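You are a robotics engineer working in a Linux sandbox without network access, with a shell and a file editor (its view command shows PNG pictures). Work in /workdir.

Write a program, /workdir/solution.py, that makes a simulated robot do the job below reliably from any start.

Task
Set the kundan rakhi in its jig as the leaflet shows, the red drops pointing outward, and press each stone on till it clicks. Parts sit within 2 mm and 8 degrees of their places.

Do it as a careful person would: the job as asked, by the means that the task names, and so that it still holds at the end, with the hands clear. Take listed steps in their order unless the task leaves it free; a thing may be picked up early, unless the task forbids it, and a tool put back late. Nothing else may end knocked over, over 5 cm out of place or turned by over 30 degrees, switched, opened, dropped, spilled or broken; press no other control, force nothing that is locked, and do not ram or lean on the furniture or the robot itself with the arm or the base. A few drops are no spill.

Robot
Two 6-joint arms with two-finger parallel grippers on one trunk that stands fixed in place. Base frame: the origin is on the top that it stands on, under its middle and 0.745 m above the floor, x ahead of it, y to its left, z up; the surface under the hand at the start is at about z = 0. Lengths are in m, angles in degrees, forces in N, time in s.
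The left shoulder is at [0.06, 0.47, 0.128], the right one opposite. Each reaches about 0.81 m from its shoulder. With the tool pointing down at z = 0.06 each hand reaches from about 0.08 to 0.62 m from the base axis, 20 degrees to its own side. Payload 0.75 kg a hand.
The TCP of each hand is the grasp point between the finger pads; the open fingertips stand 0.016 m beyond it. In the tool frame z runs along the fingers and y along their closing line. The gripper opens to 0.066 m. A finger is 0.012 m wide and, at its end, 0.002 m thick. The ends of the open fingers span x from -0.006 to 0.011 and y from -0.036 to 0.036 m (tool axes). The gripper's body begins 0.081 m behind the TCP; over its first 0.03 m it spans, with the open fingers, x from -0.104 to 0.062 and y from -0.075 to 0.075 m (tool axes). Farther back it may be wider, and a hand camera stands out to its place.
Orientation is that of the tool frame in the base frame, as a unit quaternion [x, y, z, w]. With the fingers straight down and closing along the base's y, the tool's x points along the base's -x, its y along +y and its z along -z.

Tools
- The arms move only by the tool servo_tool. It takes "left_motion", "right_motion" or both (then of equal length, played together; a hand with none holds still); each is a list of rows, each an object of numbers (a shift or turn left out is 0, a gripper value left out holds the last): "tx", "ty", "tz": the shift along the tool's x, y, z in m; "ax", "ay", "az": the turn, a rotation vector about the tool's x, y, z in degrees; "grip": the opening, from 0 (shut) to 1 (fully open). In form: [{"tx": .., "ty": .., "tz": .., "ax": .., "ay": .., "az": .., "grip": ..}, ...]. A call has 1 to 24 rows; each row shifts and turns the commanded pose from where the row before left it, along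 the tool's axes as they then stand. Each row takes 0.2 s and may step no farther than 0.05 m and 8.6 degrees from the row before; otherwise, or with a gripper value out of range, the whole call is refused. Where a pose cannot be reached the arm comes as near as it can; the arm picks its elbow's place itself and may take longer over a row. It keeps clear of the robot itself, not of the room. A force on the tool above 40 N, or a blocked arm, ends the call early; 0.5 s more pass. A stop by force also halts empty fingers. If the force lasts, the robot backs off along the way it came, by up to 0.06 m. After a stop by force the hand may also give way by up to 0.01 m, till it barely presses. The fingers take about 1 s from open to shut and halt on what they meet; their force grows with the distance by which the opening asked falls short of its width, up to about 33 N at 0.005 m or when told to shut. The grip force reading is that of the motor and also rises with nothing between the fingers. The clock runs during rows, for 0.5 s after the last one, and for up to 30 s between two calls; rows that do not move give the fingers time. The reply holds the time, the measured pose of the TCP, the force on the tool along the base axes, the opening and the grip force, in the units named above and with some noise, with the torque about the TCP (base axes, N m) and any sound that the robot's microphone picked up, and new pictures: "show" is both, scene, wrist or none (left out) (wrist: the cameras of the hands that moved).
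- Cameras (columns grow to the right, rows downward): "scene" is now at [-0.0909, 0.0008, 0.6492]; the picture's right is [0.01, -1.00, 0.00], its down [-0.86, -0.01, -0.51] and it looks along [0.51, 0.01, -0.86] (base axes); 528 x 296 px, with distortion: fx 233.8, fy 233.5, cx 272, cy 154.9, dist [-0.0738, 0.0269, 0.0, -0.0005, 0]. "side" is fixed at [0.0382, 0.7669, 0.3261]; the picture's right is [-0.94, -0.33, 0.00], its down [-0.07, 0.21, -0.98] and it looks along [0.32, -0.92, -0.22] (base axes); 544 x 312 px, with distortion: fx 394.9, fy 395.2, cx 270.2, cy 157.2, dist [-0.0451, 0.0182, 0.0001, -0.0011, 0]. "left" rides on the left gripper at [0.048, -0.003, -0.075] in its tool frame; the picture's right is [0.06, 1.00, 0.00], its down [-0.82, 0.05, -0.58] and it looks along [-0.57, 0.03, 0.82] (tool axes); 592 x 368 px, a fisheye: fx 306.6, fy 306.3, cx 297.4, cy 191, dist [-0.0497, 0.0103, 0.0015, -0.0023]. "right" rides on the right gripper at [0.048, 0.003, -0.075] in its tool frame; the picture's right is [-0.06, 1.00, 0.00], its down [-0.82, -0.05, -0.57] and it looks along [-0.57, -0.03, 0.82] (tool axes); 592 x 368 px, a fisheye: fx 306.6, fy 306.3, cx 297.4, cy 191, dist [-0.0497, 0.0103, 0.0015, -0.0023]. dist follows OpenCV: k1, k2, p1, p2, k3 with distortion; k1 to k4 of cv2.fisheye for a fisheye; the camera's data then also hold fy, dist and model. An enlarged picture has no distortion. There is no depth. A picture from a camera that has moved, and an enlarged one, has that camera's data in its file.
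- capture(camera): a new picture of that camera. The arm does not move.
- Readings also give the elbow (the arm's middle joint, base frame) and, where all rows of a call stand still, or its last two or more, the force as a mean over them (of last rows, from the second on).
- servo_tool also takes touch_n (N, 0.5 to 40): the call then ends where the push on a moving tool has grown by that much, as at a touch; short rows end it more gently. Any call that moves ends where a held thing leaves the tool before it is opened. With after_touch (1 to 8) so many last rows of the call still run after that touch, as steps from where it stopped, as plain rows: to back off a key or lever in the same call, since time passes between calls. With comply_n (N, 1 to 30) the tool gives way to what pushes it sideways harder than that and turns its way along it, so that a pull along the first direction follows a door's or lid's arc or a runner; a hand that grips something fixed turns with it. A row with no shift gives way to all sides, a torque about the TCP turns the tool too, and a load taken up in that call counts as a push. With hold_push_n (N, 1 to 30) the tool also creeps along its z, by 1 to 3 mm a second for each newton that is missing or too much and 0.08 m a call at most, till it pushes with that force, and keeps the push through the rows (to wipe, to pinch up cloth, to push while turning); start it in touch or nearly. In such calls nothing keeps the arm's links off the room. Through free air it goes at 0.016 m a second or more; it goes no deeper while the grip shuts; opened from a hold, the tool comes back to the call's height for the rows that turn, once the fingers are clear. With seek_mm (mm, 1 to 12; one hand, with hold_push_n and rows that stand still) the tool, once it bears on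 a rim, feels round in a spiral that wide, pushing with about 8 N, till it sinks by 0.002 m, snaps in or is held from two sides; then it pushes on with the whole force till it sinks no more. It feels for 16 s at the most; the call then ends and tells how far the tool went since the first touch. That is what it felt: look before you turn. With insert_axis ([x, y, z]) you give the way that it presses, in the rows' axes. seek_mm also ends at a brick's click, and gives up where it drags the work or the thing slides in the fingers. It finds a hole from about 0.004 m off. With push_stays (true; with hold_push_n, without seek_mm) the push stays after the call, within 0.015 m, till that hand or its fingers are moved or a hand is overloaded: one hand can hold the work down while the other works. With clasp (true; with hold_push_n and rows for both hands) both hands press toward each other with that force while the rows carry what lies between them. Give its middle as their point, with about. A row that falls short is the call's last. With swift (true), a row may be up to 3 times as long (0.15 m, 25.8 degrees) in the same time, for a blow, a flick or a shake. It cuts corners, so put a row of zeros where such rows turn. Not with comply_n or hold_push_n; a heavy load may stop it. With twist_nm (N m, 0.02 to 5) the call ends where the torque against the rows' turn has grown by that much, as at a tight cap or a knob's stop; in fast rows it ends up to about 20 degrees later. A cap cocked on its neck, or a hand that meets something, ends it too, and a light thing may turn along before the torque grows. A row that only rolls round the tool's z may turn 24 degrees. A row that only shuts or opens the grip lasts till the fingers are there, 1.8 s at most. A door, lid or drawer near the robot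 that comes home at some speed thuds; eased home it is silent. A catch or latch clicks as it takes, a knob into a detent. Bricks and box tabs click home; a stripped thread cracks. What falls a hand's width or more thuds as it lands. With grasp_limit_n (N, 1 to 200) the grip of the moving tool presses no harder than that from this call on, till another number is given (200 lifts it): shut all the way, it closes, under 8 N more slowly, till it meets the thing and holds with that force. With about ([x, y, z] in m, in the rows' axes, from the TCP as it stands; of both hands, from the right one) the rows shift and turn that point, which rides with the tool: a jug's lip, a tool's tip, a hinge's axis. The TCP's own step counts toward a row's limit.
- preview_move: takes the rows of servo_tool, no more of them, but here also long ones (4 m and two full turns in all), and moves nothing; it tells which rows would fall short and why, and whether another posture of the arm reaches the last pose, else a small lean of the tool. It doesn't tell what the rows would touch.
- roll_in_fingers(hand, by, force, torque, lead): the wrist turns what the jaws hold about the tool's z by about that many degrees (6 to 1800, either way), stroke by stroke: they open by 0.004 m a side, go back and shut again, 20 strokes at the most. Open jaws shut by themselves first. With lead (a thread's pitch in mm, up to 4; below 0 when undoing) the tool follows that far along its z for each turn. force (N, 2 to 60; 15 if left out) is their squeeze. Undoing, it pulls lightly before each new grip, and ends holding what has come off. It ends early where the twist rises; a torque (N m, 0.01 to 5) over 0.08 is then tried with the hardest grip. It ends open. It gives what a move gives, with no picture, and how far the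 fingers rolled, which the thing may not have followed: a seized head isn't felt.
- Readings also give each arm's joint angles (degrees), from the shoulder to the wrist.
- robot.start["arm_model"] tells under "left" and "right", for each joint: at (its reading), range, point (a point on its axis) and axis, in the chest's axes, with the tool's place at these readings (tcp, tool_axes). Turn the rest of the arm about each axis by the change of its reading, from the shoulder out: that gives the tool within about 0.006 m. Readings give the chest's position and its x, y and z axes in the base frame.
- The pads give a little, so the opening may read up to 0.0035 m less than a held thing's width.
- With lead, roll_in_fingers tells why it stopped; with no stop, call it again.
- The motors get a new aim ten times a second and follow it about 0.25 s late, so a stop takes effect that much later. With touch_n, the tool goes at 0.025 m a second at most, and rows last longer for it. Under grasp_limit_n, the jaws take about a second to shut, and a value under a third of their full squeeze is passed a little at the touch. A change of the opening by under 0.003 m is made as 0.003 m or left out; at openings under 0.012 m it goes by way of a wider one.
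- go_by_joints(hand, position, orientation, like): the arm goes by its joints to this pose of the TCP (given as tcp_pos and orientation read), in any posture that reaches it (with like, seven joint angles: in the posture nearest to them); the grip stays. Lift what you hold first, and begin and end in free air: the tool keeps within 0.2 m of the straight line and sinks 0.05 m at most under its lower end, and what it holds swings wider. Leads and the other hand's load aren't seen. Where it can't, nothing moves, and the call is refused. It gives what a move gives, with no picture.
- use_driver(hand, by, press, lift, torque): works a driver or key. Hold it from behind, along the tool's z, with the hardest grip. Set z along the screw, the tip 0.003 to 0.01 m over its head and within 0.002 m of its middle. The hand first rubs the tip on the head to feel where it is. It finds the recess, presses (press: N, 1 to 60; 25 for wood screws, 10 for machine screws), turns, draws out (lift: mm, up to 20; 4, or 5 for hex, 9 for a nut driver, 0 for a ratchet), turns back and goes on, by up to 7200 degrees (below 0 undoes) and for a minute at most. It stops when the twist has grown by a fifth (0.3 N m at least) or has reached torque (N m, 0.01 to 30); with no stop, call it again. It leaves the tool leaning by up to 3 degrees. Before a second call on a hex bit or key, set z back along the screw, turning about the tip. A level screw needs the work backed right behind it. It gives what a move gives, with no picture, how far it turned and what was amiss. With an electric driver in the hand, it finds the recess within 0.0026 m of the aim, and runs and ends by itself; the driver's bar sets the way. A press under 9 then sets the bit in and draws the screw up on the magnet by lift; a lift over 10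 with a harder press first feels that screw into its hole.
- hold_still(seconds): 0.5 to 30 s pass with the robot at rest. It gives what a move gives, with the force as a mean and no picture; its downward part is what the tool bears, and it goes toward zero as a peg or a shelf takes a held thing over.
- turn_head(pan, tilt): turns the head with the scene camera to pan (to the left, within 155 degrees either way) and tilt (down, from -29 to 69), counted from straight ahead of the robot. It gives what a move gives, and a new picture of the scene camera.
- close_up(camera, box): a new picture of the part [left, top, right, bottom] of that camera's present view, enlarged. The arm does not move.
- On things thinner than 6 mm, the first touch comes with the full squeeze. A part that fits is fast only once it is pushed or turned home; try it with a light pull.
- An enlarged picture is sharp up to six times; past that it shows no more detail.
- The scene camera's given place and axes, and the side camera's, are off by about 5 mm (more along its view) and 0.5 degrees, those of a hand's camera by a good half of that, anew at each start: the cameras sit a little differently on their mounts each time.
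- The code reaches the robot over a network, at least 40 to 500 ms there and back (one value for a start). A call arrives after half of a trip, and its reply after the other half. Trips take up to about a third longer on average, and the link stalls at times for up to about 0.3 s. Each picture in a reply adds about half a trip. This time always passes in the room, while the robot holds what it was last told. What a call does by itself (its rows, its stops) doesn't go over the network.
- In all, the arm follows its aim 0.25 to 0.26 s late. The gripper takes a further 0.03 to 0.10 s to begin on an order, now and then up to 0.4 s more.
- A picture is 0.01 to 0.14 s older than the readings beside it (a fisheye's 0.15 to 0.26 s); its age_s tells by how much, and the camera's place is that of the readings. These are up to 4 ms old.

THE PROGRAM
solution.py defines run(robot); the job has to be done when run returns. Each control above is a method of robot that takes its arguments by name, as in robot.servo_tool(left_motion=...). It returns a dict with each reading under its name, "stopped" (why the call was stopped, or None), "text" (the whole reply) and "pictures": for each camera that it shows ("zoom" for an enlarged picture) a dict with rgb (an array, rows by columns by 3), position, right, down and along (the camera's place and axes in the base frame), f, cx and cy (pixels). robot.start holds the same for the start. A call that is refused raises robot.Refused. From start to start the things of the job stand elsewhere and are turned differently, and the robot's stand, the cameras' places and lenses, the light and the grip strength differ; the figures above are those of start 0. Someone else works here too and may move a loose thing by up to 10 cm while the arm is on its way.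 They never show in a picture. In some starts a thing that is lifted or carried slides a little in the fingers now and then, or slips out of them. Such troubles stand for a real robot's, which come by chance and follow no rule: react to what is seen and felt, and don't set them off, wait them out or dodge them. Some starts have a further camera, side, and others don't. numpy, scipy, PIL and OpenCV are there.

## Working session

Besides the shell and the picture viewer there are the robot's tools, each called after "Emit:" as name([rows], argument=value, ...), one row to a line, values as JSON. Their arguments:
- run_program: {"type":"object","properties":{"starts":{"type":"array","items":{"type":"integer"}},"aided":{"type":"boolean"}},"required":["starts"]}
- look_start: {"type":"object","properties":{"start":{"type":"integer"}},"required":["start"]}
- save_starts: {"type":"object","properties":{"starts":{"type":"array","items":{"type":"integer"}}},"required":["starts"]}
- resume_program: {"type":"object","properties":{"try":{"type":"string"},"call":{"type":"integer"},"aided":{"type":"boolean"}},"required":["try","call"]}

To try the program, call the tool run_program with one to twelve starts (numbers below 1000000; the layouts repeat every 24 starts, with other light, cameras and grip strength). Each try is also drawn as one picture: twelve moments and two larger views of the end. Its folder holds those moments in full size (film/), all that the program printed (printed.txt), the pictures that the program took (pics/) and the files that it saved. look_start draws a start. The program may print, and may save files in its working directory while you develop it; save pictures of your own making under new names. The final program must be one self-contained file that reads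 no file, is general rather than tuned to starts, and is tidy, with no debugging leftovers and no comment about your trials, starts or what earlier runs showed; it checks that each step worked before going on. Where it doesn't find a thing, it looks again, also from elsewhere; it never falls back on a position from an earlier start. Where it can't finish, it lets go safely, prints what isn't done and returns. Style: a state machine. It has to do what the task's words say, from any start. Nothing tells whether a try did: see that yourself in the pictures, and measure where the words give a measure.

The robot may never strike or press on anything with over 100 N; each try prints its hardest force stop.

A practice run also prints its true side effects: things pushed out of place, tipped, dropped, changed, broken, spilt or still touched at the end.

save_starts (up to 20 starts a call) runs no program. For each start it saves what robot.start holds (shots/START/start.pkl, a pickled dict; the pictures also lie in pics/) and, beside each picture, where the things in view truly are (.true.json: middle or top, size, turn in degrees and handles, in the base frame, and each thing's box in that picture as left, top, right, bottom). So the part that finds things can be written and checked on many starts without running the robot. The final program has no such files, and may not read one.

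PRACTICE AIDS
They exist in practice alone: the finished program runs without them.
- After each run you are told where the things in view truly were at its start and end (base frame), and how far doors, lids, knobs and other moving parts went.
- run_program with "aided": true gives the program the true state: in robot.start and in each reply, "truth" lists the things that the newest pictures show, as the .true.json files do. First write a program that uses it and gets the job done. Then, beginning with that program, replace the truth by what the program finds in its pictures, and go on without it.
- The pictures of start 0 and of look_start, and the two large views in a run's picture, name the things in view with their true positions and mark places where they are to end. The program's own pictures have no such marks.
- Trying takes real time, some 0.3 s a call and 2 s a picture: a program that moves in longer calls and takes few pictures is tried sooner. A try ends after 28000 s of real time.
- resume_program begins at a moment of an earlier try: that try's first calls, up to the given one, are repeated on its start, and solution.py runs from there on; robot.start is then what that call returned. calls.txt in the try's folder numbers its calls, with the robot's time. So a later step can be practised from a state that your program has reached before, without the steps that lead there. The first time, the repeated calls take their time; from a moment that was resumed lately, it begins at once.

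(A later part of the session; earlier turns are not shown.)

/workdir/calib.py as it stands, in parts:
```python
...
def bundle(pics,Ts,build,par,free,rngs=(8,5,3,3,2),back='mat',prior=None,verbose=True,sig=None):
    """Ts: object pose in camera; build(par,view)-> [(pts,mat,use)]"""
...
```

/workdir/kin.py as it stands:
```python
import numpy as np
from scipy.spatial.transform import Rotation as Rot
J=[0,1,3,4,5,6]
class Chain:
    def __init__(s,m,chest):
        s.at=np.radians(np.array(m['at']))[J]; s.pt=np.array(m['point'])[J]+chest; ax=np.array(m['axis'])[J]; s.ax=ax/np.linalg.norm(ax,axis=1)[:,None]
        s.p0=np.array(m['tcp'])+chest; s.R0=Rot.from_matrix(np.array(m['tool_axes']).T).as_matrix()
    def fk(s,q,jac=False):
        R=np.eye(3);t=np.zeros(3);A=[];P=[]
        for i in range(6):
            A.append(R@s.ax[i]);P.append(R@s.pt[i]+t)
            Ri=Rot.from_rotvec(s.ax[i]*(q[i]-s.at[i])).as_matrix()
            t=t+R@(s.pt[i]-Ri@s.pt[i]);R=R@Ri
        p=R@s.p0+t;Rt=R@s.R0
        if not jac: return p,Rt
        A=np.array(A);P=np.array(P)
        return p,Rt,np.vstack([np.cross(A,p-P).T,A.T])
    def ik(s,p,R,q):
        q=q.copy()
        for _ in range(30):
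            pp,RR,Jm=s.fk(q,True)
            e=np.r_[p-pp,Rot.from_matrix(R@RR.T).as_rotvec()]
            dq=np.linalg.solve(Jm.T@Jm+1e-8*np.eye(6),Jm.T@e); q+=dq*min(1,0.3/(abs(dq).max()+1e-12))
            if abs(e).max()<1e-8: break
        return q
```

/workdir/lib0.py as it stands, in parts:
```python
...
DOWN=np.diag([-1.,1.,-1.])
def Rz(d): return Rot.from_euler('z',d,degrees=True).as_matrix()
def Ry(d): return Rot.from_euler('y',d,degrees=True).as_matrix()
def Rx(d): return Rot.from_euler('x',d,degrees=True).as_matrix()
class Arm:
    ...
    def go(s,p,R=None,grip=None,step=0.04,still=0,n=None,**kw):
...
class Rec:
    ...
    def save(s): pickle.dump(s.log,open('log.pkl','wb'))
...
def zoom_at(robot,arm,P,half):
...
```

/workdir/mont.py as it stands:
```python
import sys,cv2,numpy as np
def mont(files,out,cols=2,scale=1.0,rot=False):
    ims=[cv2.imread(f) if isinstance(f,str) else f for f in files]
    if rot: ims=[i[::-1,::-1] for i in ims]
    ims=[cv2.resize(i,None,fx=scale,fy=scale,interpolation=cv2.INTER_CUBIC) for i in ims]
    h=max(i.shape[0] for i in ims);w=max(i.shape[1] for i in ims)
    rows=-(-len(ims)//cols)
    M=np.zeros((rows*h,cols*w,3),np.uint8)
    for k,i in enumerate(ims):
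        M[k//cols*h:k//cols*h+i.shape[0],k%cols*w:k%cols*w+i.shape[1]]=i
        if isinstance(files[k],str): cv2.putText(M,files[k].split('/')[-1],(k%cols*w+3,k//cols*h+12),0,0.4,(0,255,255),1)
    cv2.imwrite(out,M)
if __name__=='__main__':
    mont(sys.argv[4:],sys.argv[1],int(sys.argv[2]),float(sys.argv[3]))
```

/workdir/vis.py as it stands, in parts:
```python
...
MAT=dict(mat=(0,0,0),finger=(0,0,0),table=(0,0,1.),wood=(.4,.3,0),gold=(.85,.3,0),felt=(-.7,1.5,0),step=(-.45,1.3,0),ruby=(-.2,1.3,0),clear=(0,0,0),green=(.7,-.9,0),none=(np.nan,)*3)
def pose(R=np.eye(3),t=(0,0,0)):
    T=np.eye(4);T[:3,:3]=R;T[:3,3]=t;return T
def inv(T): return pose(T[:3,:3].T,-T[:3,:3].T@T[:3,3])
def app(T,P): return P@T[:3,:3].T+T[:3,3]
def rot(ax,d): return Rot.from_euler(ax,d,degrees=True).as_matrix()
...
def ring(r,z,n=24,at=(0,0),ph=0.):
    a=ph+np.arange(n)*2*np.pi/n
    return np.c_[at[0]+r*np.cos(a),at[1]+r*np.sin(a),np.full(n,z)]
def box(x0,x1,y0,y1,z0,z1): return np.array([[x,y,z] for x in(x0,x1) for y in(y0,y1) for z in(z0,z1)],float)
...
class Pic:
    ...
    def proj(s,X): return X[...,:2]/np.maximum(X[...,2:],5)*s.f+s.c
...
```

```bash
cd /workdir; cat >> vis.py <<'E'
def match(pic,build,T,reach=25,yaws=(0,)):
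    best=None
    for yaw in yaws:
        Ty=T@pose(rot('z',yaw));S=[(app(Ty,X),m,u) for X,m,u in build]
        k=min(1,T[2,3]/pic.f/.35)
        U=np.vstack([pic.proj(s[0]) for s in S if s[2]])*k;lo=np.floor(U.min(0)-6);hi=np.ceil(U.max(0)+6)
        tpl=np.zeros((int(hi[1]-lo[1]),int(hi[0]-lo[0]),2),np.float32)
        for X,m,u in S: cv2.fillConvexPoly(tpl,cv2.convexHull(np.round((pic.proj(X)*k-lo)*16).astype(np.int32)),MAT[m][:2],cv2.LINE_8,4)
        pad=40
        im=cv2.copyMakeBorder(cv2.resize(pic.ch[...,:2],None,fx=k,fy=k,interpolation=cv2.INTER_AREA),pad,pad,pad,pad,cv2.BORDER_REPLICATE)
        r=cv2.matchTemplate(im,cv2.GaussianBlur(tpl,(0,0),1),cv2.TM_CCOEFF_NORMED)
        yy,xx=np.indices(r.shape);r[np.hypot(xx-pad-lo[0],yy-pad-lo[1])>reach*pic.f/T[2,3]*k]=-1
        _,sc,_,at=cv2.minMaxLoc(r)
        if best is None or sc>best[0]:
            u=pic.proj(Ty[:3,3])+(np.array(at)-pad-lo)/k;ray=np.r_[(u-pic.c)/pic.f,1];n=T[:3,2]
            best=(sc,pose(Ty[:3,:3],ray*(n@T[:3,3])/(n@ray)))
    return best
E
cat > c2.py <<'E'
from calib import *
import pickle,sys
from mont import mont
np.set_printoptions(precision=2,suppress=True,linewidth=200)
log=pickle.load(open('runs/007_start0/log.pkl','rb'))
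def frame(H,h,z):
    bar=np.array([[x,y,zz] for x,y in((H,H),(H,-H),(h,h),(h,-h)) for zz in(0,z)])
    return [(bar@rot('z',90*k).T,'gold',True) for k in (0,1,3,2)]
def around(g,n): return [(rot('z',90*k)@[g,-g+2*g*i/(n-1),0])[:2] for k in range(4) for i in range(n-1)]
def border(P,n,m):
    S=[(box(-P['ph'],P['ph'],-P['ph'],P['ph'],-P['pz'],0),'wood',True)]+frame(P['H'],P['h'],P['z'])
    if m=='gold':
        for g,nn in ((P['g'],n),(P['g']-2*P['gr'],n-2)):
            for a in around(g,nn): S.append((np.vstack([ring(P['gr']*np.cos(e),P['gz']+P['gr']*np.sin(e),10,a) for e in (-.6,0,.6,1.2)]),'gold',True))
    else:
        for a in around(P['g'],n): S.append((np.vstack([ring(P['gr'],P['z'],8,a),ring(P['gr'],P['z']+P['gg'],8,a),ring(P['gr']*.55,P['gz'],8,a)]),m,True))
    return S
def drop(r,L,z):
    a=np.arccos(r/L);t=np.linspace(a,2*np.pi-a,24)
    return np.vstack([np.c_[r*np.cos(t),r*np.sin(t),np.full(24,z)],[[L,0,z]]])
def stone(P,m):
    S=[(np.vstack([ring(P['ph'],0),ring(P['ph'],-P['pz'])]),'wood',True)]
    if m=='ruby':
        S+=[(np.vstack([drop(P['r'],P['L'],0),drop(P['r'],P['L'],P['z'])]),'gold',True),
            (np.vstack([drop(P['gr'],P['gL'],P['g0']),drop(P['gr']*.5,P['gL']*.5,P['gz'])]),m,True)]
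    else:
        S+=[(np.vstack([ring(P['r'],0,32),ring(P['r'],P['z'],32)]),'gold',True),
            (np.vstack([ring(P['gr'],P['g0'],8),ring(P['gr'],P['g0']+.3,8),ring(P['gr']*.52,P['gz'],8)]),m,True)]
    return S
M={'crystal':([385,195,20],lambda P,v:border(P,11,'clear'),dict(H=22,h=17.8,z=3.2,g=19.9,gr=1.85,gg=.3,gz=4.8,ph=21,pz=11),['h','z','g','gr','gz','ph','pz']),
 'ruby':([385,270,20],lambda P,v:border(P,7,'ruby'),dict(H=13,h=8.8,z=3.2,g=10.9,gr=1.85,gg=.3,gz=4.8,ph=12,pz=11),['h','z','g','gr','gz','ph','pz']),
 'chain':([303,270,20],lambda P,v:border(P,17,'gold'),dict(H=17.5,h=13.3,z=3.2,g=16.4,gr=1.05,gz=3.9,ph=16.5,pz=11),['h','z','g','gz','ph','pz']),
 'tile':([315,197,20],lambda P,v:border(P,8,'ruby'),dict(H=8.5,h=2.8,z=3.5,g=6.9,gr=.75,gg=.2,gz=4.2,ph=7.5,pz=11),['h','z','g','gr','gz','ph','pz']),
 'white':([361,-125,20],lambda P,v:stone(P,'clear'),dict(r=5,z=6,gr=4.1,g0=6.2,gz=8,ph=3.8,pz=11),['z','gr','g0','ph','pz']),
 'green':([317,-125,20],lambda P,v:stone(P,'green'),dict(r=5,z=6,gr=4.1,g0=6.2,gz=8,ph=3.8,pz=11),['z','gr','g0','ph','pz']),
 'drop':([361,-85,20],lambda P,v:stone(P,'ruby'),dict(r=5,L=10.5,z=6,gr=4.1,gL=8.8,g0=6.3,gz=8,ph=3.8,pz=11),['L','z','gr','gL','g0','ph','pz'])}
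if __name__=='__main__':
  allim=[]
  for name in sys.argv[1:]:
    at,build,par,free=M[name]
    pics=[Pic(r['pictures']['zoom']) for n,kw,r,note in log if n=='close_up' and note[0]==name]
    Ts=[]
    for p in pics:
        E=pose(rot('y',4.6)) if name in('crystal','ruby','chain','tile') else np.eye(4)
        sc,T=match(p,build(par,0),inv(p.T)@pose(t=at)@E,40);
        T=min([match(p,build(par,0),pose(T[:3,:3],T[:3,3]*k),10,yaws=(-4,0,4)) for k in(.9,.95,1,1.05,1.1)],key=lambda a:-a[0])[1]
        Ts.append(T)
    _,Ts,ims=bundle(pics,Ts,build,par,[],rngs=(16,12,8,5))
    par,Ts,ims=bundle(pics,Ts,build,par,free,rngs=(12,8,5,3,3,2))
    for p,T in zip(pics,Ts): print('   ',(p.T@T)[:3,3]-at,Rot.from_matrix((p.T@T)[:3,:3]).as_rotvec(degrees=True),T[:3,3])
    allim+=[ims[0],ims[2]]
  mont(allim,'/tmp/a.png',3,.48)
E
python3 c2.py crystal ruby chain tile; cp /tmp/a.png /tmp/b.png;  python3 c2.py white green drop
```

```text
{} med 0.784 [0.68, 0.61, 0.76, 0.53]
{'h': (17.54, 0.01), 'z': (2.89, 0.03), 'g': (19.72, 0.01), 'gr': (1.73, 0.01), 'gz': (4.86, 0.05), 'ph': (20.86, 0.03), 'pz': (10.77, 0.09)} med 0.376 [0.78, 0.53, 0.75, 0.72]
    [-0.73  8.06  2.34] [-2.07  3.42  1.91] [ 11.7  -40.48 116.54]
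    [-1.64  8.8   1.71] [-2.12  2.75  1.94] [  8.24 -28.61 114.08]
    [-0.32 19.17 -3.52] [-0.45  2.7   2.84] [ 19.58 -44.3  116.97]
    [0.92 3.45 7.63] [-3.78  2.47  1.53] [  5.53 -42.23 118.45]
{} med 1.081 [0.47, 0.39, 0.61, 0.33]
{'h': (9.04, 0.01), 'z': (2.93, 0.03), 'g': (11.08, 0.01), 'gr': (1.63, 0.0), 'gz': (4.8, 0.03), 'ph': (11.9, 0.03), 'pz': (10.51, 0.08)} med 0.391 [0.68, 0.68, 0.64, 0.62]
    [-1.11  6.14  0.21] [-2.59  3.47  2.26] [  9.51 -36.63 112.47]
    [-2.64  6.83  0.09] [-2.94  2.07  2.03] [  8.34 -31.66 116.21]
    [-1.86 18.43 -4.03] [-0.64  2.28  3.04] [ 20.07 -46.63 115.99]
    [-0.24  1.2   6.1 ] [-4.97  2.15  1.91] [  3.73 -43.05 118.7 ]
{} med 0.638 [0.71, 0.49, 0.55, 0.63]
{'h': (13.68, 0.03), 'z': (4.01, 0.11), 'g': (16.68, 0.02), 'gz': (3.73, 0.06), 'ph': (15.58, 0.07), 'pz': (14.01, 0.18)} med 0.347 [0.72, 0.66, 0.65, 0.67]
    [-1.27  7.19 -1.53] [-1.76  6.12  2.64] [  9.46 -40.44 114.46]
    [-2.91  8.98 -3.22] [-1.07  1.48  2.27] [ 11.22 -34.2  121.  ]
    [ 1.22 22.84 -7.23] [-2.57 -0.27  1.93] [ 25.53 -52.31 123.69]
    [-1.47  1.64  3.51] [-2.99  0.56  2.41] [  3.29 -44.87 120.15]
{} med 1.051 [0.48, 0.56, 0.42, 0.48]
{'h': (2.63, 0.01), 'z': (3.69, 0.03), 'g': (6.99, 0.01), 'gr': (0.55, 0.0), 'gz': (4.2, 0.04), 'ph': (7.47, 0.01), 'pz': (10.15, 0.04)} med 0.31 [0.88, 0.87, 0.88, 0.81]
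    [-1.09  9.15  3.39] [-1.34  3.54  2.17] [ 11.78 -34.24 109.24]
    [-2.09  9.14  3.01] [-1.29  4.11  2.43] [ 10.37 -28.66 113.96]
    [-1.1  19.1  -0.61] [0.67 2.65 3.17] [ 23.95 -48.33 117.23]
    [0.6  3.69 9.85] [-1.13  2.6   1.83] [  5.87 -42.48 114.21]
{} med 0.557 [0.83, 0.78, 0.59, 0.66, 0.92]
{'z': (5.46, 0.05), 'gr': (4.16, 0.01), 'g0': (5.4, 0.04), 'ph': (3.89, 0.01), 'pz': (9.19, 0.1)} med 0.224 [0.84, 0.85, 0.83, 0.86, 0.9]
    [-3.21  6.49  1.59] [ 0.04 -2.05  1.19] [  4.09 -45.37 118.63]
    [0.26 9.22 1.15] [ 0.66 -2.6   2.38] [  4.61 -39.38 108.18]
    [-4.19 11.98  1.1 ] [ 1.4  -0.68  2.36] [  6.47 -51.35  98.64]
    [ 1.67 10.53 -0.75] [ 1.96 -2.16  2.1 ] [  4.39 -57.28 101.27]
    [-2.69  4.56  0.52] [-2.26  3.68 -0.44] [  4.21 -47.16 125.98]
{} med 0.685 [0.65, 0.83, 0.65, 0.62, 0.65]
{'z': (5.31, 0.05), 'gr': (3.98, 0.01), 'g0': (5.49, 0.05), 'ph': (3.89, 0.01), 'pz': (9.45, 0.12)} med 0.241 [0.88, 0.85, 0.88, 0.81, 0.84]
    [-3.99  6.62  1.43] [ 0.29 -2.32  1.13] [  5.15 -37.97 110.54]
    [-0.01  9.41  2.22] [ 0.49 -2.76  0.96] [  4.78 -40.39 108.56]
    [-4.4  12.79  1.96] [ 0.95 -1.56  2.63] [  2.95 -58.96 103.25]
    [ 1.56 11.32 -0.66] [ 1.04 -2.3   2.28] [  3.71 -57.48 101.86]
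    [-2.64  4.75  0.1 ] [-2.84  3.76  1.46] [  4.23 -47.66 126.44]
{} med 0.821 [0.53, 0.69, 0.48, 0.67, 0.66]
{'L': (9.94, 0.02), 'z': (5.35, 0.04), 'gr': (3.95, 0.01), 'gL': (8.22, 0.04), 'g0': (5.61, 0.05), 'ph': (3.89, 0.01), 'pz': (9.61, 0.11)} med 0.305 [0.69, 0.88, 0.84, 0.75, 0.87]
    [-4.24  6.81  1.36] [ 0.43 -2.61  1.19] [  5.38 -37.33 107.26]
    [-0.15  9.11  1.22] [ 0.23 -2.72  1.33] [  3.39 -40.9  105.86]
    [-3.84 11.86  1.32] [ 0.64 -2.14  1.64] [  4.12 -56.51  99.29]
    [ 1.61 10.8  -0.89] [ 0.31 -2.66  1.08] [  0.67 -57.75 101.18]
    [-2.79  5.97 -1.88] [ 1.64 -0.54  0.57] [  5.42 -52.41 127.28]
```

View /tmp/b.png

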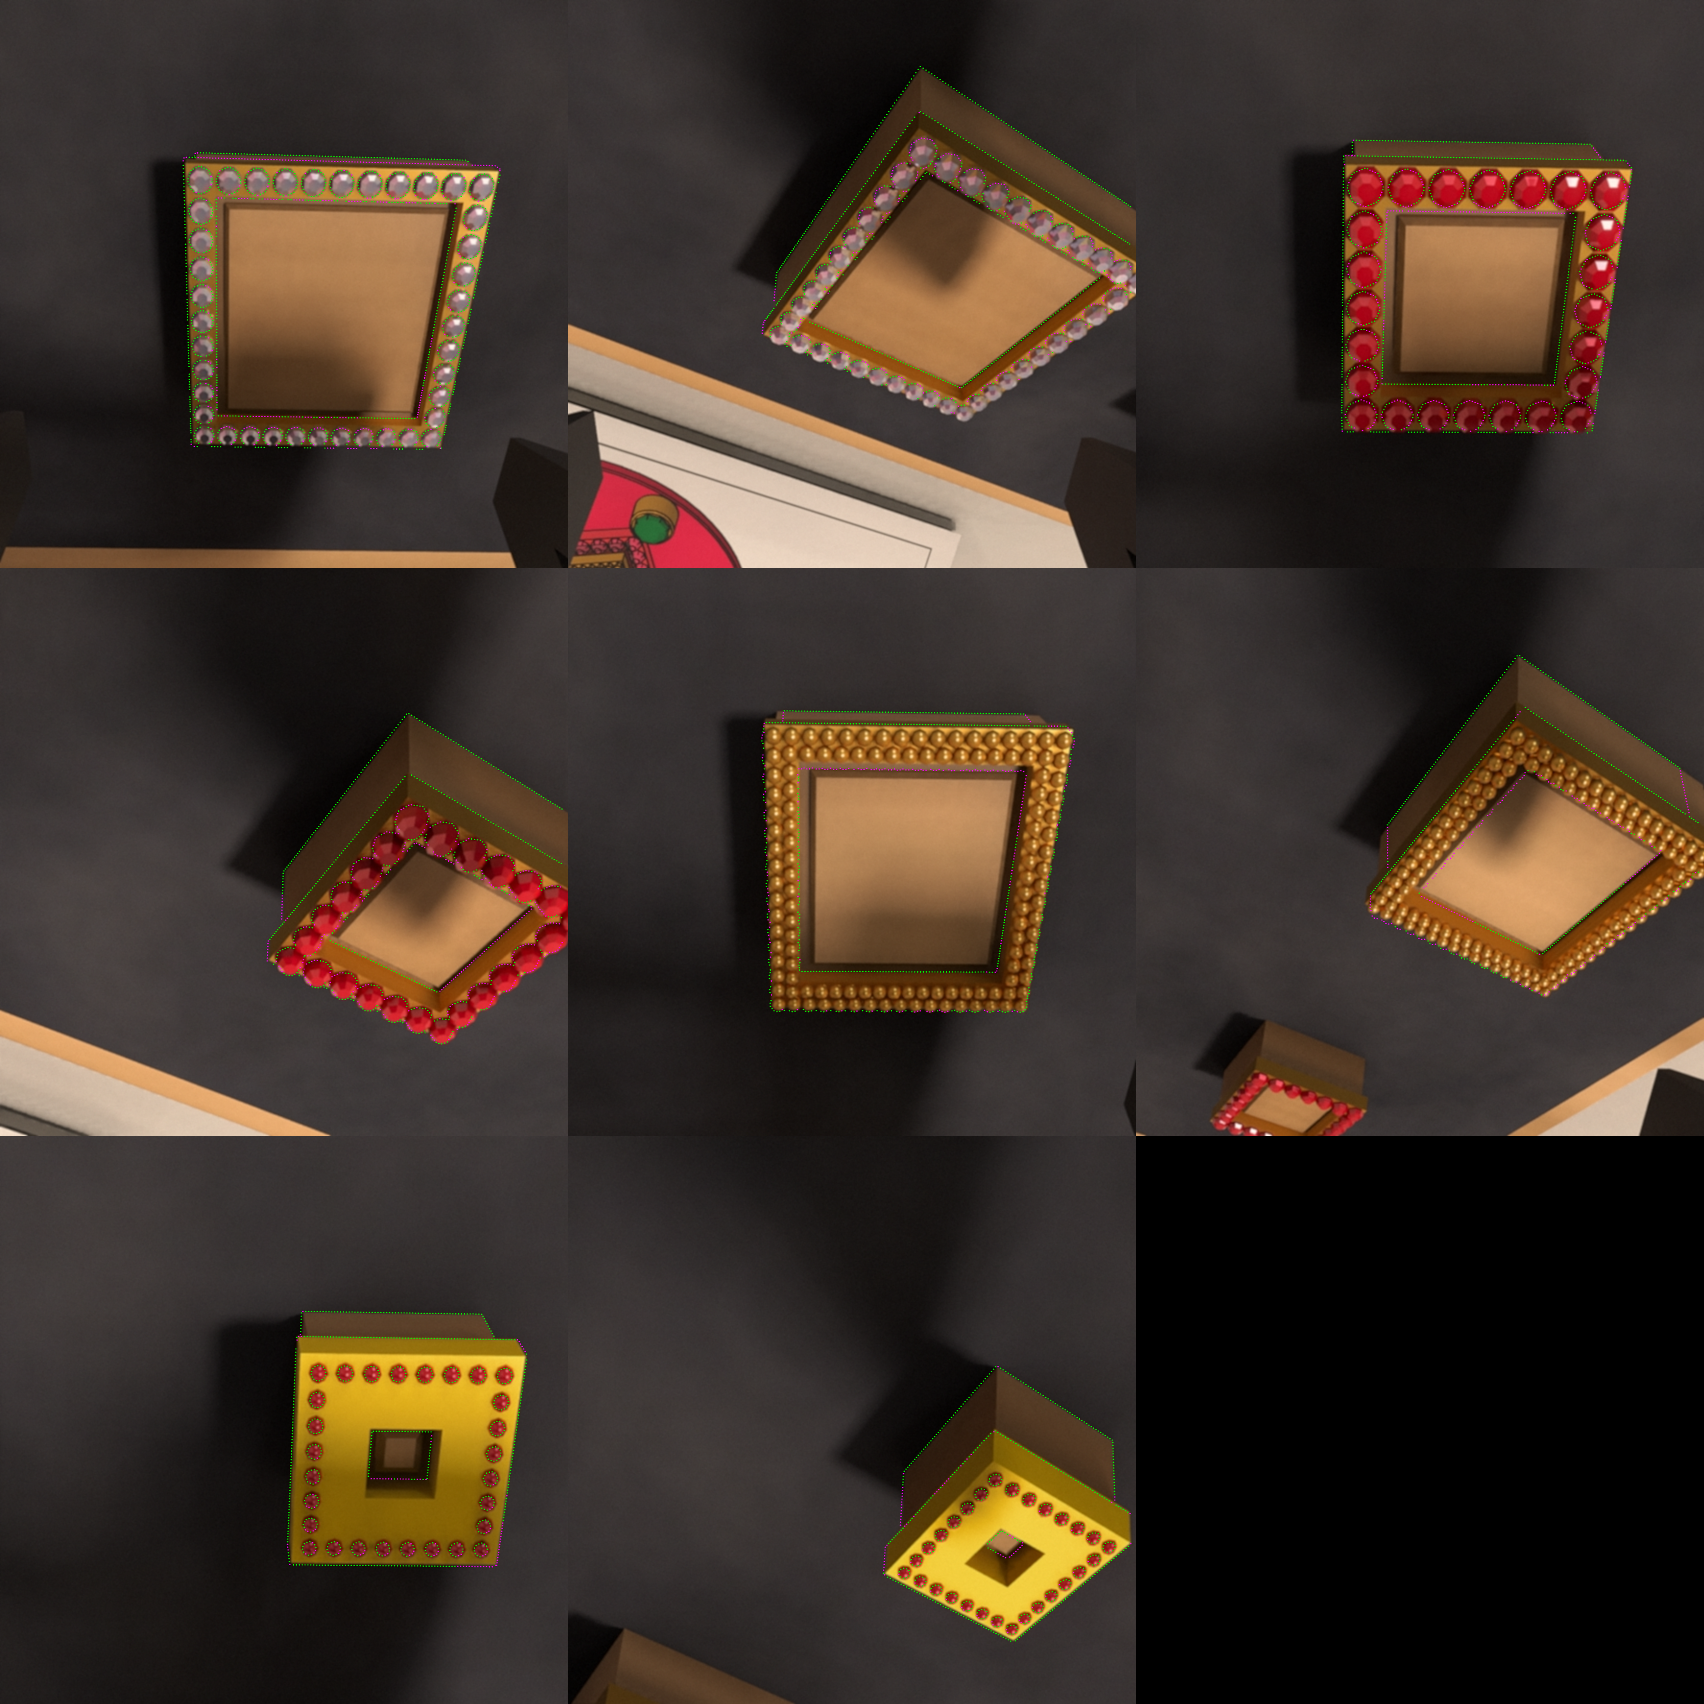

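```bash
cd /workdir; cat > e4.py <<'E'
def run(robot):
    robot=Rec(robot)
    try: run2(robot)
    finally: robot.save()
def run2(robot):
    L=Arm(robot,'left');R=Arm(robot,'right')
    B=np.array([t['centre'] for t in robot.start['truth'] if t['name']=='rakhi backing'][0]);B[2]=0.027
    rng=np.random.default_rng(1)
    L.go([0.28,0.33,0.25],DOWN);R.go([0.28,-0.36,0.25],DOWN)
    for A,sg in((L,1),(R,-1)):
        C=Chain(robot.start['arm_model'][A.side],np.array(robot.start['chest position']))
        def q():return np.radians(np.array(A.r[A.side+'_joint angles']))[J]
        A.go([0.13,0.1*sg,0.1],DOWN)
        for g in (0.9,0.25,1.0):
            A.go(A.p,DOWN,grip=g,still=6);robot.note=('fingers',A.side,g)
            if g<1: robot.close_up(camera=A.side,box=[190,70,410,290])
        A.go(B+[0,0,0.1],DOWN)
        for yaw in (0,30,60,90,105,60,20,0,-20,-50,-80,-110,-140,-170,-200,-150,-100,-50,0,0):
            Rr=Rz(yaw*sg)@DOWN@Ry(rng.uniform(-25,20)*(rng.random()<.6))@Rx(rng.uniform(-20,20)*(rng.random()<.6))
            h=rng.uniform(0.06,0.11)
            p=B-Rr[:,2]*h-Rr[:,0]*rng.uniform(-0.01,0.015)+Rr[:,1]*rng.uniform(-.02,.02)
            qq=C.ik(p,Rr,q());pp,_=C.fk(qq)
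            if np.linalg.norm(pp-p)>1e-3 or qq[2]<np.radians(25) or abs(qq[5])>np.radians(168): continue
            robot.note=None
            A.go(p,Rr,still=1);robot.note=('backing',A.side,B)
            zoom_at(robot,A,B,105)
        A.go(B+[0,0.03*sg,0.07],DOWN)
        q0=C.ik(A.p,A.R,q())
        def jgo(qq,**kw):
            p,Rr=C.fk(qq);robot.note=('sweep',A.side,qq.copy());A.go(p,Rr,**kw)
        d=np.radians([1,1,-1,1,1,1])
        jgo(q0-2*d)
        for s in np.r_[np.arange(0,1,.04),np.arange(1,-2.5,-.1)]: jgo(q0+s*d)
        robot.note=None
        A.go([0.28,0.35*sg,0.25],DOWN)
E
cat lib0.py kin.py e4.py > solution.py
```

```text
(no output)
```

Emit:
run_program(starts=[5,6,15], aided=true)

```text
start 5: the program ran to its end; ended at 208 s after 208 calls; force stops 0; side effects: none; picture: runs/008_start5/film.png
truly, at the start (base frame, m): crystal border middle [0.385, 0.095, 0.023], turned -90.0 degrees; ball chain border middle [0.303, 0.17, 0.023], turned -90.0 degrees; ruby border middle [0.385, 0.17, 0.023], turned -90.0 degrees; centre tile middle [0.315, 0.097, 0.022], turned -90.0 degrees; drop stone middle [0.408, -0.145, 0.024], turned 0.0 degrees; drop stone middle [0.408, -0.225, 0.024], turned 0.0 degrees; drop stone middle [0.364, -0.185, 0.024], turned 0.0 degrees; drop stone middle [0.32, -0.265, 0.024], turned 0.0 degrees; round stone middle [0.405, -0.185, 0.024], turned -90.0 degrees; round stone middle [0.361, -0.265, 0.024], turned -90.0 degrees; round stone middle [0.317, -0.145, 0.024], turned -90.0 degrees; round stone middle [0.317, -0.225, 0.024], turned -90.0 degrees; round stone middle [0.361, -0.225, 0.024], turned -90.0 degrees; rakhi tie middle [0.255, 0.069, 0.014]; rakhi backing middle [0.298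, -0.035, 0.034], turned -90.0 degrees; rakhi board middle [0.323, -0.035, 0.014], turned -90.0 degrees
truly, at the end (base frame, m): crystal border middle [0.385, 0.095, 0.023], turned -90.0 degrees; ball chain border middle [0.303, 0.17, 0.023], turned -90.0 degrees; ruby border middle [0.385, 0.17, 0.023], turned -90.0 degrees; centre tile middle [0.315, 0.097, 0.022], turned -90.0 degrees; drop stone middle [0.408, -0.145, 0.024], turned 0.0 degrees; drop stone middle [0.408, -0.225, 0.024], turned 0.0 degrees; drop stone middle [0.364, -0.185, 0.024], turned 0.0 degrees; drop stone middle [0.32, -0.265, 0.024], turned 0.0 degrees; round stone middle [0.405, -0.185, 0.024], turned -90.0 degrees; round stone middle [0.361, -0.265, 0.024], turned -90.0 degrees; round stone middle [0.317, -0.145, 0.024], turned -90.0 degrees; round stone middle [0.317, -0.225, 0.024], turned -90.0 degrees; round stone middle [0.361, -0.225, 0.024], turned -90.0 degrees; orange t-shirt middle [0.321, 0.404, 0.032], its own corners (two of the hem, then the upper outer ends) [[0.242, 0.4, 0.001], [0.314, 0.408, 0.001], [0.37, 0.306, 0.001], [0.266, 0.481, 0.001]], the middle of its top edge [0.405, 0.382, 0.005], 20% lying open; rakhi tie middle [0.258, -0.138, 0.014]; rakhi tie middle [0.255, 0.069, 0.014]
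.69  0.18] F [5.7, 8.2, -1.8] w 0.0658 0.1 None
right t 190.9 cmd [ 0.3046 -0.0697  0.0992] err mm [ 0.1  2.7 -8.4] rot [-1.17  0.36  0.15] F [6.5, 11.8, -0.5] w 0.0658 0.1 None
right t 191.7 cmd [ 0.3056 -0.0703  0.0995] err mm [-1.1  2.9 -8.3] rot [-1.2   0.5   0.12] F [6.4, 9.5, -0.7] w 0.0658 0.0 None
right t 192.6 cmd [ 0.3065 -0.071   0.0998] err mm [-1.3  2.9 -8.1] rot [-1.12  0.75  0.09] F [6.0, 12.6, -0.5] w 0.0658 0.0 None
right t 193.4 cmd [ 0.3074 -0.0717  0.1002] err mm [-0.6  2.8 -7.9] rot [-0.81  0.54  0.07] F [7.0, 12.1, -0.3] w 0.0658 0.0 None
right t 194.3 cmd [ 0.3084 -0.0724  0.1005] err mm [-1.   3.3 -7.5] rot [-0.84  0.56  0.04] F [7.2, 10.9, -0.6] w 0.0658 0.0 None
right t 195.1 cmd [ 0.3093 -0.0731  0.1008] err mm [-0.9  3.1 -8.1] rot [-0.88  0.81  0.01] F [4.7, 8.8, -1.7] w 0.0658 0.0 None
right t 195.9 cmd [ 0.3102 -0.0737  0.1011] err mm [-0.4  2.9 -6.9] rot [-0.79  0.37  0.09] F [7.3, 11.7, -0.6] w 0.0658 0.1 None
right t 196.8 cmd [ 0.3112 -0.0744  0.1014] err mm [-0.8  2.8 -7.5] rot [-0.82  0.62 -0.05] F [7.5, 11.5, 0.3] w 0.0658 0.1 None
right t 197.7 cmd [ 0.3121 -0.0751  0.1018] err mm [-1.4  3.1 -8.3] rot [-0.86  0.75 -0.08] F [8.2, 10.8, -1.1] w 0.0658 0.0 None
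right t 198.5 cmd [ 0.313  -0.0758  0.1021] err mm [-1.1  2.2 -7.7] rot [-0.89  0.78 -0.11] F [6.5, 11.9, -0.3] w 0.0658 0.2 None
right t 199.3 cmd [ 0.3139 -0.0765  0.1024] err mm [-0.9  2.  -8.2] rot [-1.03  0.45 -0.14] F [7.7, 11.4, 0.4] w 0.0658 0.0 None
right t 200.2 cmd [ 0.3148 -0.0772  0.1027] err mm [-1.7  2.7 -8.5] rot [-1.06  0.59 -0.17] F [4.9, 9.1, -1.3] w 0.0658 0.0 None
right t 201.0 cmd [ 0.3158 -0.0779  0.103 ] err mm [-1.   2.3 -8.4] rot [-1.09  0.72 -0.2 ] F [4.5, 7.2, -2.0] w 0.0658 0.0 None
right t 201.9 cmd [ 0.3167 -0.0786  0.1034] err mm [-1.2  2.2 -8.3] rot [-0.78  0.51  0.23] F [7.0, 10.3, -0.3] w 0.0658 0.0 None
right t 202.7 cmd [ 0.3176 -0.0793  0.1037] err mm [-0.6  1.7 -8.3] rot [-0.81  0.65  0.2 ] F [4.5, 8.0, -2.1] w 0.0658 0.1 None
right t 203.6 cmd [ 0.3185 -0.08    0.104 ] err mm [-0.6  2.2 -8.3] rot [-0.84  0.44  0.28] F [7.2, 11.7, -0.1] w 0.0658 0.1 None
right t 204.4 cmd [ 0.3194 -0.0807  0.1043] err mm [-1.2  2.8 -8. ] rot [-0.87  0.57  0.25] F [7.0, 11.0, -0.1] w 0.0658 0.1 None
right t 205.2 cmd [ 0.3203 -0.0814  0.1047] err mm [-1.4  2.8 -8. ] rot [-0.89  0.71  0.11] F [5.3, 11.0, -0.6] w 0.0658 0.1 None
right t 207.5 cmd [ 0.28 -0.35  0.25] err mm [0.5 4.1 0.4] rot [ 0.11 -0.23  0.11] F [3.9, 3.1, 1.3] w 0.0658 0.0 None

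start 6: the program ran to its end; ended at 218 s after 208 calls; force stops 0; side effects: none; picture: runs/008_start6/film.png
truly, at the start (base frame, m): crystal border middle [0.385, 0.095, 0.023], turned -90.0 degrees; ball chain border middle [0.303, 0.17, 0.023], turned -90.0 degrees; ruby border middle [0.385, 0.17, 0.023], turned -90.0 degrees; centre tile middle [0.315, 0.097, 0.022], turned -90.0 degrees; drop stone middle [0.408, -0.145, 0.024], turned 0.0 degrees; drop stone middle [0.408, -0.225, 0.024], turned 0.0 degrees; drop stone middle [0.364, -0.185, 0.024], turned 0.0 degrees; drop stone middle [0.32, -0.265, 0.024], turned 0.0 degrees; round stone middle [0.405, -0.185, 0.024], turned -90.0 degrees; round stone middle [0.361, -0.265, 0.024], turned -90.0 degrees; round stone middle [0.317, -0.145, 0.024], turned -90.0 degrees; round stone middle [0.317, -0.225, 0.024], turned -90.0 degrees; round stone middle [0.361, -0.225, 0.024], turned -90.0 degrees; rakhi tie middle [0.255, 0.069, 0.014]; rakhi backing middle [0.298, -0.035, 0.034], turned -90.0 degrees; rakhi board middle [0.323, -0.035, 0.014], turned -90.0 degrees
truly, at the end (base frame, m): crystal border middle [0.385, 0.095, 0.023], turned -90.0 degrees; ball chain border middle [0.303, 0.17, 0.023], turned -90.0 degrees; ruby border middle [0.385, 0.17, 0.023], turned -90.0 degrees; centre tile middle [0.315, 0.097, 0.022], turned -90.0 degrees; drop stone middle [0.408, -0.145, 0.024], turned 0.0 degrees; drop stone middle [0.408, -0.225, 0.024], turned 0.0 degrees; drop stone middle [0.364, -0.185, 0.024], turned 0.0 degrees; drop stone middle [0.32, -0.265, 0.024], turned 0.0 degrees; round stone middle [0.405, -0.185, 0.024], turned -90.0 degrees; round stone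 middle [0.361, -0.265, 0.024], turned -90.0 degrees; round stone middle [0.317, -0.145, 0.024], turned -90.0 degrees; round stone middle [0.317, -0.225, 0.024], turned -90.0 degrees; round stone middle [0.361, -0.225, 0.024], turned -90.0 degrees; orange t-shirt middle [0.321, 0.405, 0.032], its own corners (two of the hem, then the upper outer ends) [[0.242, 0.4, 0.001], [0.314, 0.408, 0.001], [0.37, 0.306, 0.001], [0.266, 0.481, 0.001]], the middle of its top edge [0.405, 0.382, 0.005], 20% lying open; rakhi tie middle [0.258, -0.137, 0.014]; rakhi tie middle [0.255, 0.069, 0.014]
0.46  0.18] F [7.0, 11.0, -0.6] w 0.0659 0.0 None
right t 200.8 cmd [ 0.3046 -0.0697  0.0992] err mm [-0.6  1.9 -8.5] rot [-1.17  0.48  0.15] F [5.2, 10.3, -0.8] w 0.0659 0.0 None
right t 201.7 cmd [ 0.3056 -0.0703  0.0995] err mm [-1.   2.  -8.8] rot [-1.2   0.61  0.01] F [4.8, 8.6, -1.7] w 0.0659 0.0 None
right t 202.6 cmd [ 0.3065 -0.071   0.0998] err mm [-1.2  2.2 -9.1] rot [-1.24  0.75 -0.02] F [4.7, 8.1, -3.4] w 0.0659 0.0 None
right t 203.4 cmd [ 0.3074 -0.0717  0.1002] err mm [-1.3  2.6 -9.6] rot [-1.27  0.88 -0.05] F [4.8, 8.8, -0.6] w 0.0659 0.0 None
right t 204.3 cmd [ 0.3084 -0.0724  0.1005] err mm [-1.6  2.  -8.4] rot [-0.96  0.33 -0.08] F [6.5, 10.2, -0.9] w 0.0659 0.1 None
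right t 205.2 cmd [ 0.3093 -0.073   0.1008] err mm [-2.1  2.1 -8.5] rot [-0.99  0.46 -0.11] F [5.8, 9.9, -0.8] w 0.0659 0.1 None
right t 206.1 cmd [ 0.3102 -0.0737  0.1011] err mm [-1.6  2.1 -9. ] rot [-1.02  0.6  -0.14] F [5.4, 8.8, -2.1] w 0.0659 0.2 None
right t 207.0 cmd [ 0.3112 -0.0744  0.1014] err mm [-1.8  2.4 -9.1] rot [-1.05  0.73 -0.17] F [5.2, 8.3, -2.6] w 0.0659 0.1 None
right t 207.9 cmd [ 0.3121 -0.0751  0.1018] err mm [-1.1  1.9 -9.8] rot [-1.08  0.87 -0.2 ] F [4.0, 7.3, -2.6] w 0.0659 0.1 None
right t 208.8 cmd [ 0.313  -0.0758  0.1021] err mm [-1.1  2.4 -8.3] rot [-0.89  0.55  0.12] F [5.7, 11.6, 0.0] w 0.0659 0.0 None
right t 209.7 cmd [ 0.3139 -0.0765  0.1024] err mm [-1.5  2.7 -8.6] rot [-0.92  0.68  0.09] F [6.0, 10.5, -1.5] w 0.0659 0.0 None
right t 210.6 cmd [ 0.3149 -0.0772  0.1027] err mm [-1.8  2.9 -8.9] rot [-0.95  0.82  0.06] F [4.7, 9.0, -1.4] w 0.0659 0.0 None
right t 211.4 cmd [ 0.3158 -0.0779  0.1031] err mm [-1.2  2.6 -9.1] rot [-1.09  0.61  0.14] F [5.3, 8.9, -0.9] w 0.0659 0.1 None
right t 212.3 cmd [ 0.3167 -0.0786  0.1034] err mm [-1.7  2.2 -9.2] rot [-1.12  0.74 -0.  ] F [6.3, 11.5, 0.5] w 0.0659 0.2 None
right t 213.2 cmd [ 0.3176 -0.0793  0.1037] err mm [-1.9  2.7 -9.6] rot [-1.15  0.76 -0.15] F [4.5, 8.2, -3.0] w 0.0659 0.0 None
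right t 214.1 cmd [ 0.3185 -0.08    0.104 ] err mm [-1.   2.8 -8.7] rot [-0.94  0.44 -0.06] F [6.7, 10.8, -0.6] w 0.0659 0.0 None
right t 215.0 cmd [ 0.3194 -0.0807  0.1043] err mm [-0.9  3.2 -7.7] rot [-0.85  0.46 -0.21] F [6.3, 10.7, -1.7] w 0.0659 0.1 None
right t 215.8 cmd [ 0.3203 -0.0814  0.1047] err mm [-1.   3.3 -8.2] rot [-0.88  0.6  -0.24] F [6.3, 10.1, -1.7] w 0.0659 0.1 None
right t 218.1 cmd [ 0.28 -0.35  0.25] err mm [ 1.1  2.1 -1.1] rot [ 0.23  0.   -0.23] F [3.9, 1.9, 1.8] w 0.0659 0.0 None

start 15: the program ran to its end; ended at 229 s after 196 calls; force stops 0; side effects: none; picture: runs/008_start15/film.png
truly, at the start (base frame, m): crystal border middle [0.385, 0.045, 0.023], turned -90.0 degrees; ball chain border middle [0.303, 0.12, 0.023], turned -90.0 degrees; ruby border middle [0.385, 0.12, 0.023], turned -90.0 degrees; centre tile middle [0.315, 0.047, 0.022], turned -90.0 degrees; drop stone middle [0.408, -0.195, 0.024], turned 0.0 degrees; drop stone middle [0.408, -0.275, 0.024], turned 0.0 degrees; drop stone middle [0.364, -0.235, 0.024], turned 0.0 degrees; drop stone middle [0.32, -0.315, 0.024], turned 0.0 degrees; round stone middle [0.405, -0.235, 0.024], turned -90.0 degrees; round stone middle [0.361, -0.315, 0.024], turned -90.0 degrees; round stone middle [0.317, -0.195, 0.024], turned -90.0 degrees; round stone middle [0.317, -0.275, 0.024], turned -90.0 degrees; round stone middle [0.361, -0.275, 0.024], turned -90.0 degrees; rakhi tie middle [0.255, 0.019, 0.014]; rakhi backing middle [0.298, -0.085, 0.034], turned -90.0 degrees; rakhi board middle [0.323, -0.085, 0.014], turned -90.0 degrees
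truly, at the end (base frame, m): crystal border middle [0.385, 0.045, 0.023], turned -90.0 degrees; ball chain border middle [0.303, 0.12, 0.023], turned -90.0 degrees; ruby border middle [0.385, 0.12, 0.023], turned -90.0 degrees; centre tile middle [0.315, 0.047, 0.022], turned -90.0 degrees; drop stone middle [0.408, -0.195, 0.024], turned 0.0 degrees; drop stone middle [0.408, -0.275, 0.024], turned 0.0 degrees; drop stone middle [0.364, -0.235, 0.024], turned 0.0 degrees; drop stone middle [0.32, -0.315, 0.024], turned 0.0 degrees; round stone middle [0.405, -0.235, 0.024], turned -90.0 degrees; round stone middle [0.361, -0.315, 0.024], turned -90.0 degrees; round stone middle [0.317, -0.195, 0.024], turned -90.0 degrees; round stone middle [0.317, -0.275, 0.024], turned -90.0 degrees; round stone middle [0.361, -0.275, 0.024], turned -90.0 degrees; orange t-shirt middle [0.321, 0.355, 0.032], its own corners (two of the hem, then the upper outer ends) [[0.242, 0.35, 0.001], [0.314, 0.358, 0.001], [0.37, 0.256, 0.001], [0.266, 0.431, 0.001]], the middle of its top edge [0.405, 0.332, 0.005], 20% lying open; rakhi tie middle [0.258, -0.187, 0.014]; rakhi backing middle [0.298, -0.085, 0.034], turned -90.0 degrees
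1  0.7 -6.6] rot [-0.75  0.46 -0.09] F [6.6, 10.8, 0.3] w 0.066 0.0 None
right t 210.3 cmd [ 0.3037 -0.1199  0.0988] err mm [ 0.5  1.3 -6.9] rot [-0.78  0.59 -0.24] F [6.3, 9.1, -1.5] w 0.066 0.1 None
right t 211.3 cmd [ 0.3045 -0.1207  0.099 ] err mm [ 0.8  1.2 -6. ] rot [-0.81  0.38  0.18] F [6.4, 9.7, -1.1] w 0.066 0.1 None
right t 212.3 cmd [ 0.3053 -0.1214  0.0993] err mm [ 0.3  1.7 -6.3] rot [-0.83  0.52  0.14] F [4.4, 6.2, -2.1] w 0.066 0.1 None
right t 213.2 cmd [ 0.3061 -0.1221  0.0995] err mm [ 0.2  1.8 -6.3] rot [-0.86  0.65  0.11] F [6.1, 9.8, -1.3] w 0.066 0.1 None
right t 214.2 cmd [ 0.3069 -0.1228  0.0998] err mm [ 0.1  1.3 -7. ] rot [-1.    0.21  0.18] F [4.9, 8.2, -1.6] w 0.066 0.1 None
right t 215.2 cmd [ 0.3077 -0.1235  0.1001] err mm [ 0.2  1.1 -6.8] rot [-1.02  0.46 -0.08] F [6.9, 9.6, -1.1] w 0.066 0.1 None
right t 216.2 cmd [ 0.3085 -0.1242  0.1003] err mm [ 0.5  0.8 -6.5] rot [-0.94  0.6  -0.12] F [7.2, 10.5, -1.5] w 0.066 0.0 None
right t 217.2 cmd [ 0.3093 -0.125   0.1006] err mm [ 0.2  1.3 -6.8] rot [-0.96  0.73 -0.15] F [5.1, 7.8, -0.8] w 0.066 0.1 None
right t 218.2 cmd [ 0.3101 -0.1257  0.1008] err mm [ 0.9  1.8 -7.6] rot [-1.1   0.29  0.15] F [6.0, 9.0, -0.5] w 0.066 0.1 None
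right t 219.1 cmd [ 0.3109 -0.1264  0.1011] err mm [ 0.7  1.6 -7.2] rot [-1.01  0.43  0.23] F [5.4, 9.0, -1.2] w 0.066 0.1 None
right t 220.1 cmd [ 0.3117 -0.1271  0.1013] err mm [ 0.4  1.9 -7.4] rot [-1.04  0.56  0.19] F [4.0, 6.8, -2.0] w 0.066 0.0 None
right t 221.2 cmd [ 0.3125 -0.1279  0.1016] err mm [ 0.3  1.8 -7.1] rot [-0.71  0.24  0.16] F [5.8, 9.1, 0.1] w 0.066 0.0 None
right t 222.1 cmd [ 0.3133 -0.1286  0.1019] err mm [ 0.8  1.6 -7.8] rot [-0.74  0.49  0.12] F [6.0, 7.1, -2.4] w 0.066 0.1 None
right t 223.1 cmd [ 0.314  -0.1293  0.1021] err mm [ 0.7  1.3 -7.3] rot [-0.76  0.62  0.08] F [4.6, 7.2, -3.0] w 0.066 0.1 None
right t 224.1 cmd [ 0.3148 -0.1301  0.1024] err mm [ 1.4  1.4 -7. ] rot [-0.78  0.3   0.16] F [6.9, 9.4, 0.0] w 0.066 0.0 None
right t 225.1 cmd [ 0.3156 -0.1308  0.1026] err mm [ 0.6  2.1 -7.1] rot [-0.8   0.43  0.12] F [6.4, 9.0, -0.6] w 0.066 0.0 None
right t 226.1 cmd [ 0.3164 -0.1315  0.1029] err mm [ 0.3  2.  -7.4] rot [-0.82  0.45 -0.03] F [6.5, 10.0, -0.2] w 0.066 0.0 None
right t 227.0 cmd [ 0.3171 -0.1323  0.1032] err mm [ 0.4  2.  -7.1] rot [-0.84  0.59 -0.07] F [7.5, 9.7, -0.6] w 0.066 0.0 None
right t 229.2 cmd [ 0.28 -0.35  0.25] err mm [ 0.1  0.6 -6. ] rot [-0.34  0.57  0.11] F [-0.3, 0.6, -4.5] w 0.066 0.1 None
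```

```bash
cd /workdir; ls runs; python3 - <<'E'
import pickle,glob
log=pickle.load(open(glob.glob('runs/*_start5/log.pkl')[0],'rb'))
print(log[0][2].keys()); print([ (n,list(r.keys())) for n,kw,r,note in log if n=='close_up'][0]); print(log[3][2]['text'][-600:])
E
```

```text
002_start1
004_start0
005_start0
006_start0
007_start0
008_start15
008_start5
008_start6
dict_keys(['stopped', 'text', 't', 'left_tcp_pos', 'left_orientation', 'left_wrist_force', 'left_moment', 'left_width', 'left_gripper_force', 'left_joint angles', 'left_elbow', 'right_tcp_pos', 'right_orientation', 'right_wrist_force', 'right_moment', 'right_width', 'right_gripper_force', 'right_joint angles', 'right_elbow', 'chest position', 'chest axes', 'head pan, tilt', 'truth', 'pictures', 'arm_model'])
('close_up', ['stopped', 'text', '2.39 times; it has an f, cx and cy of its own', 'truth', 'pictures'])
orce: 0.0
left_joint angles: [79.4, 7.3, 0.0, 105.9, -0.4, 67.1, 79.5]
left_elbow: [0.0778, 0.375, 0.4181]
right_tcp_pos: [0.2804, -0.3594, 0.25]
right_orientation: [-0.001, 1.0, 0.001, -0.002]
right_wrist_force: [6.3, 2.8, 4.4]
right_moment: [-0.17, 0.12, 0.0]
right_width: 0.066
right_gripper_force: 0.1
right_joint angles: [26.4, -21.0, 0.0, 107.1, 0.3, 94.2, 26.3]
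right_elbow: [0.0139, -0.4929, 0.429]
left joints allow a turn about the tool's z of: [250.0, -90.0]
chest position: [0.0, 0.0002, 0.1281]
chest axes: [[1.0, 0.0, 0.0], [0.0, 1.0, 0.0], [0.0, 0.0, 1.0]]
head pan, tilt: [17.3, 55.5]
```

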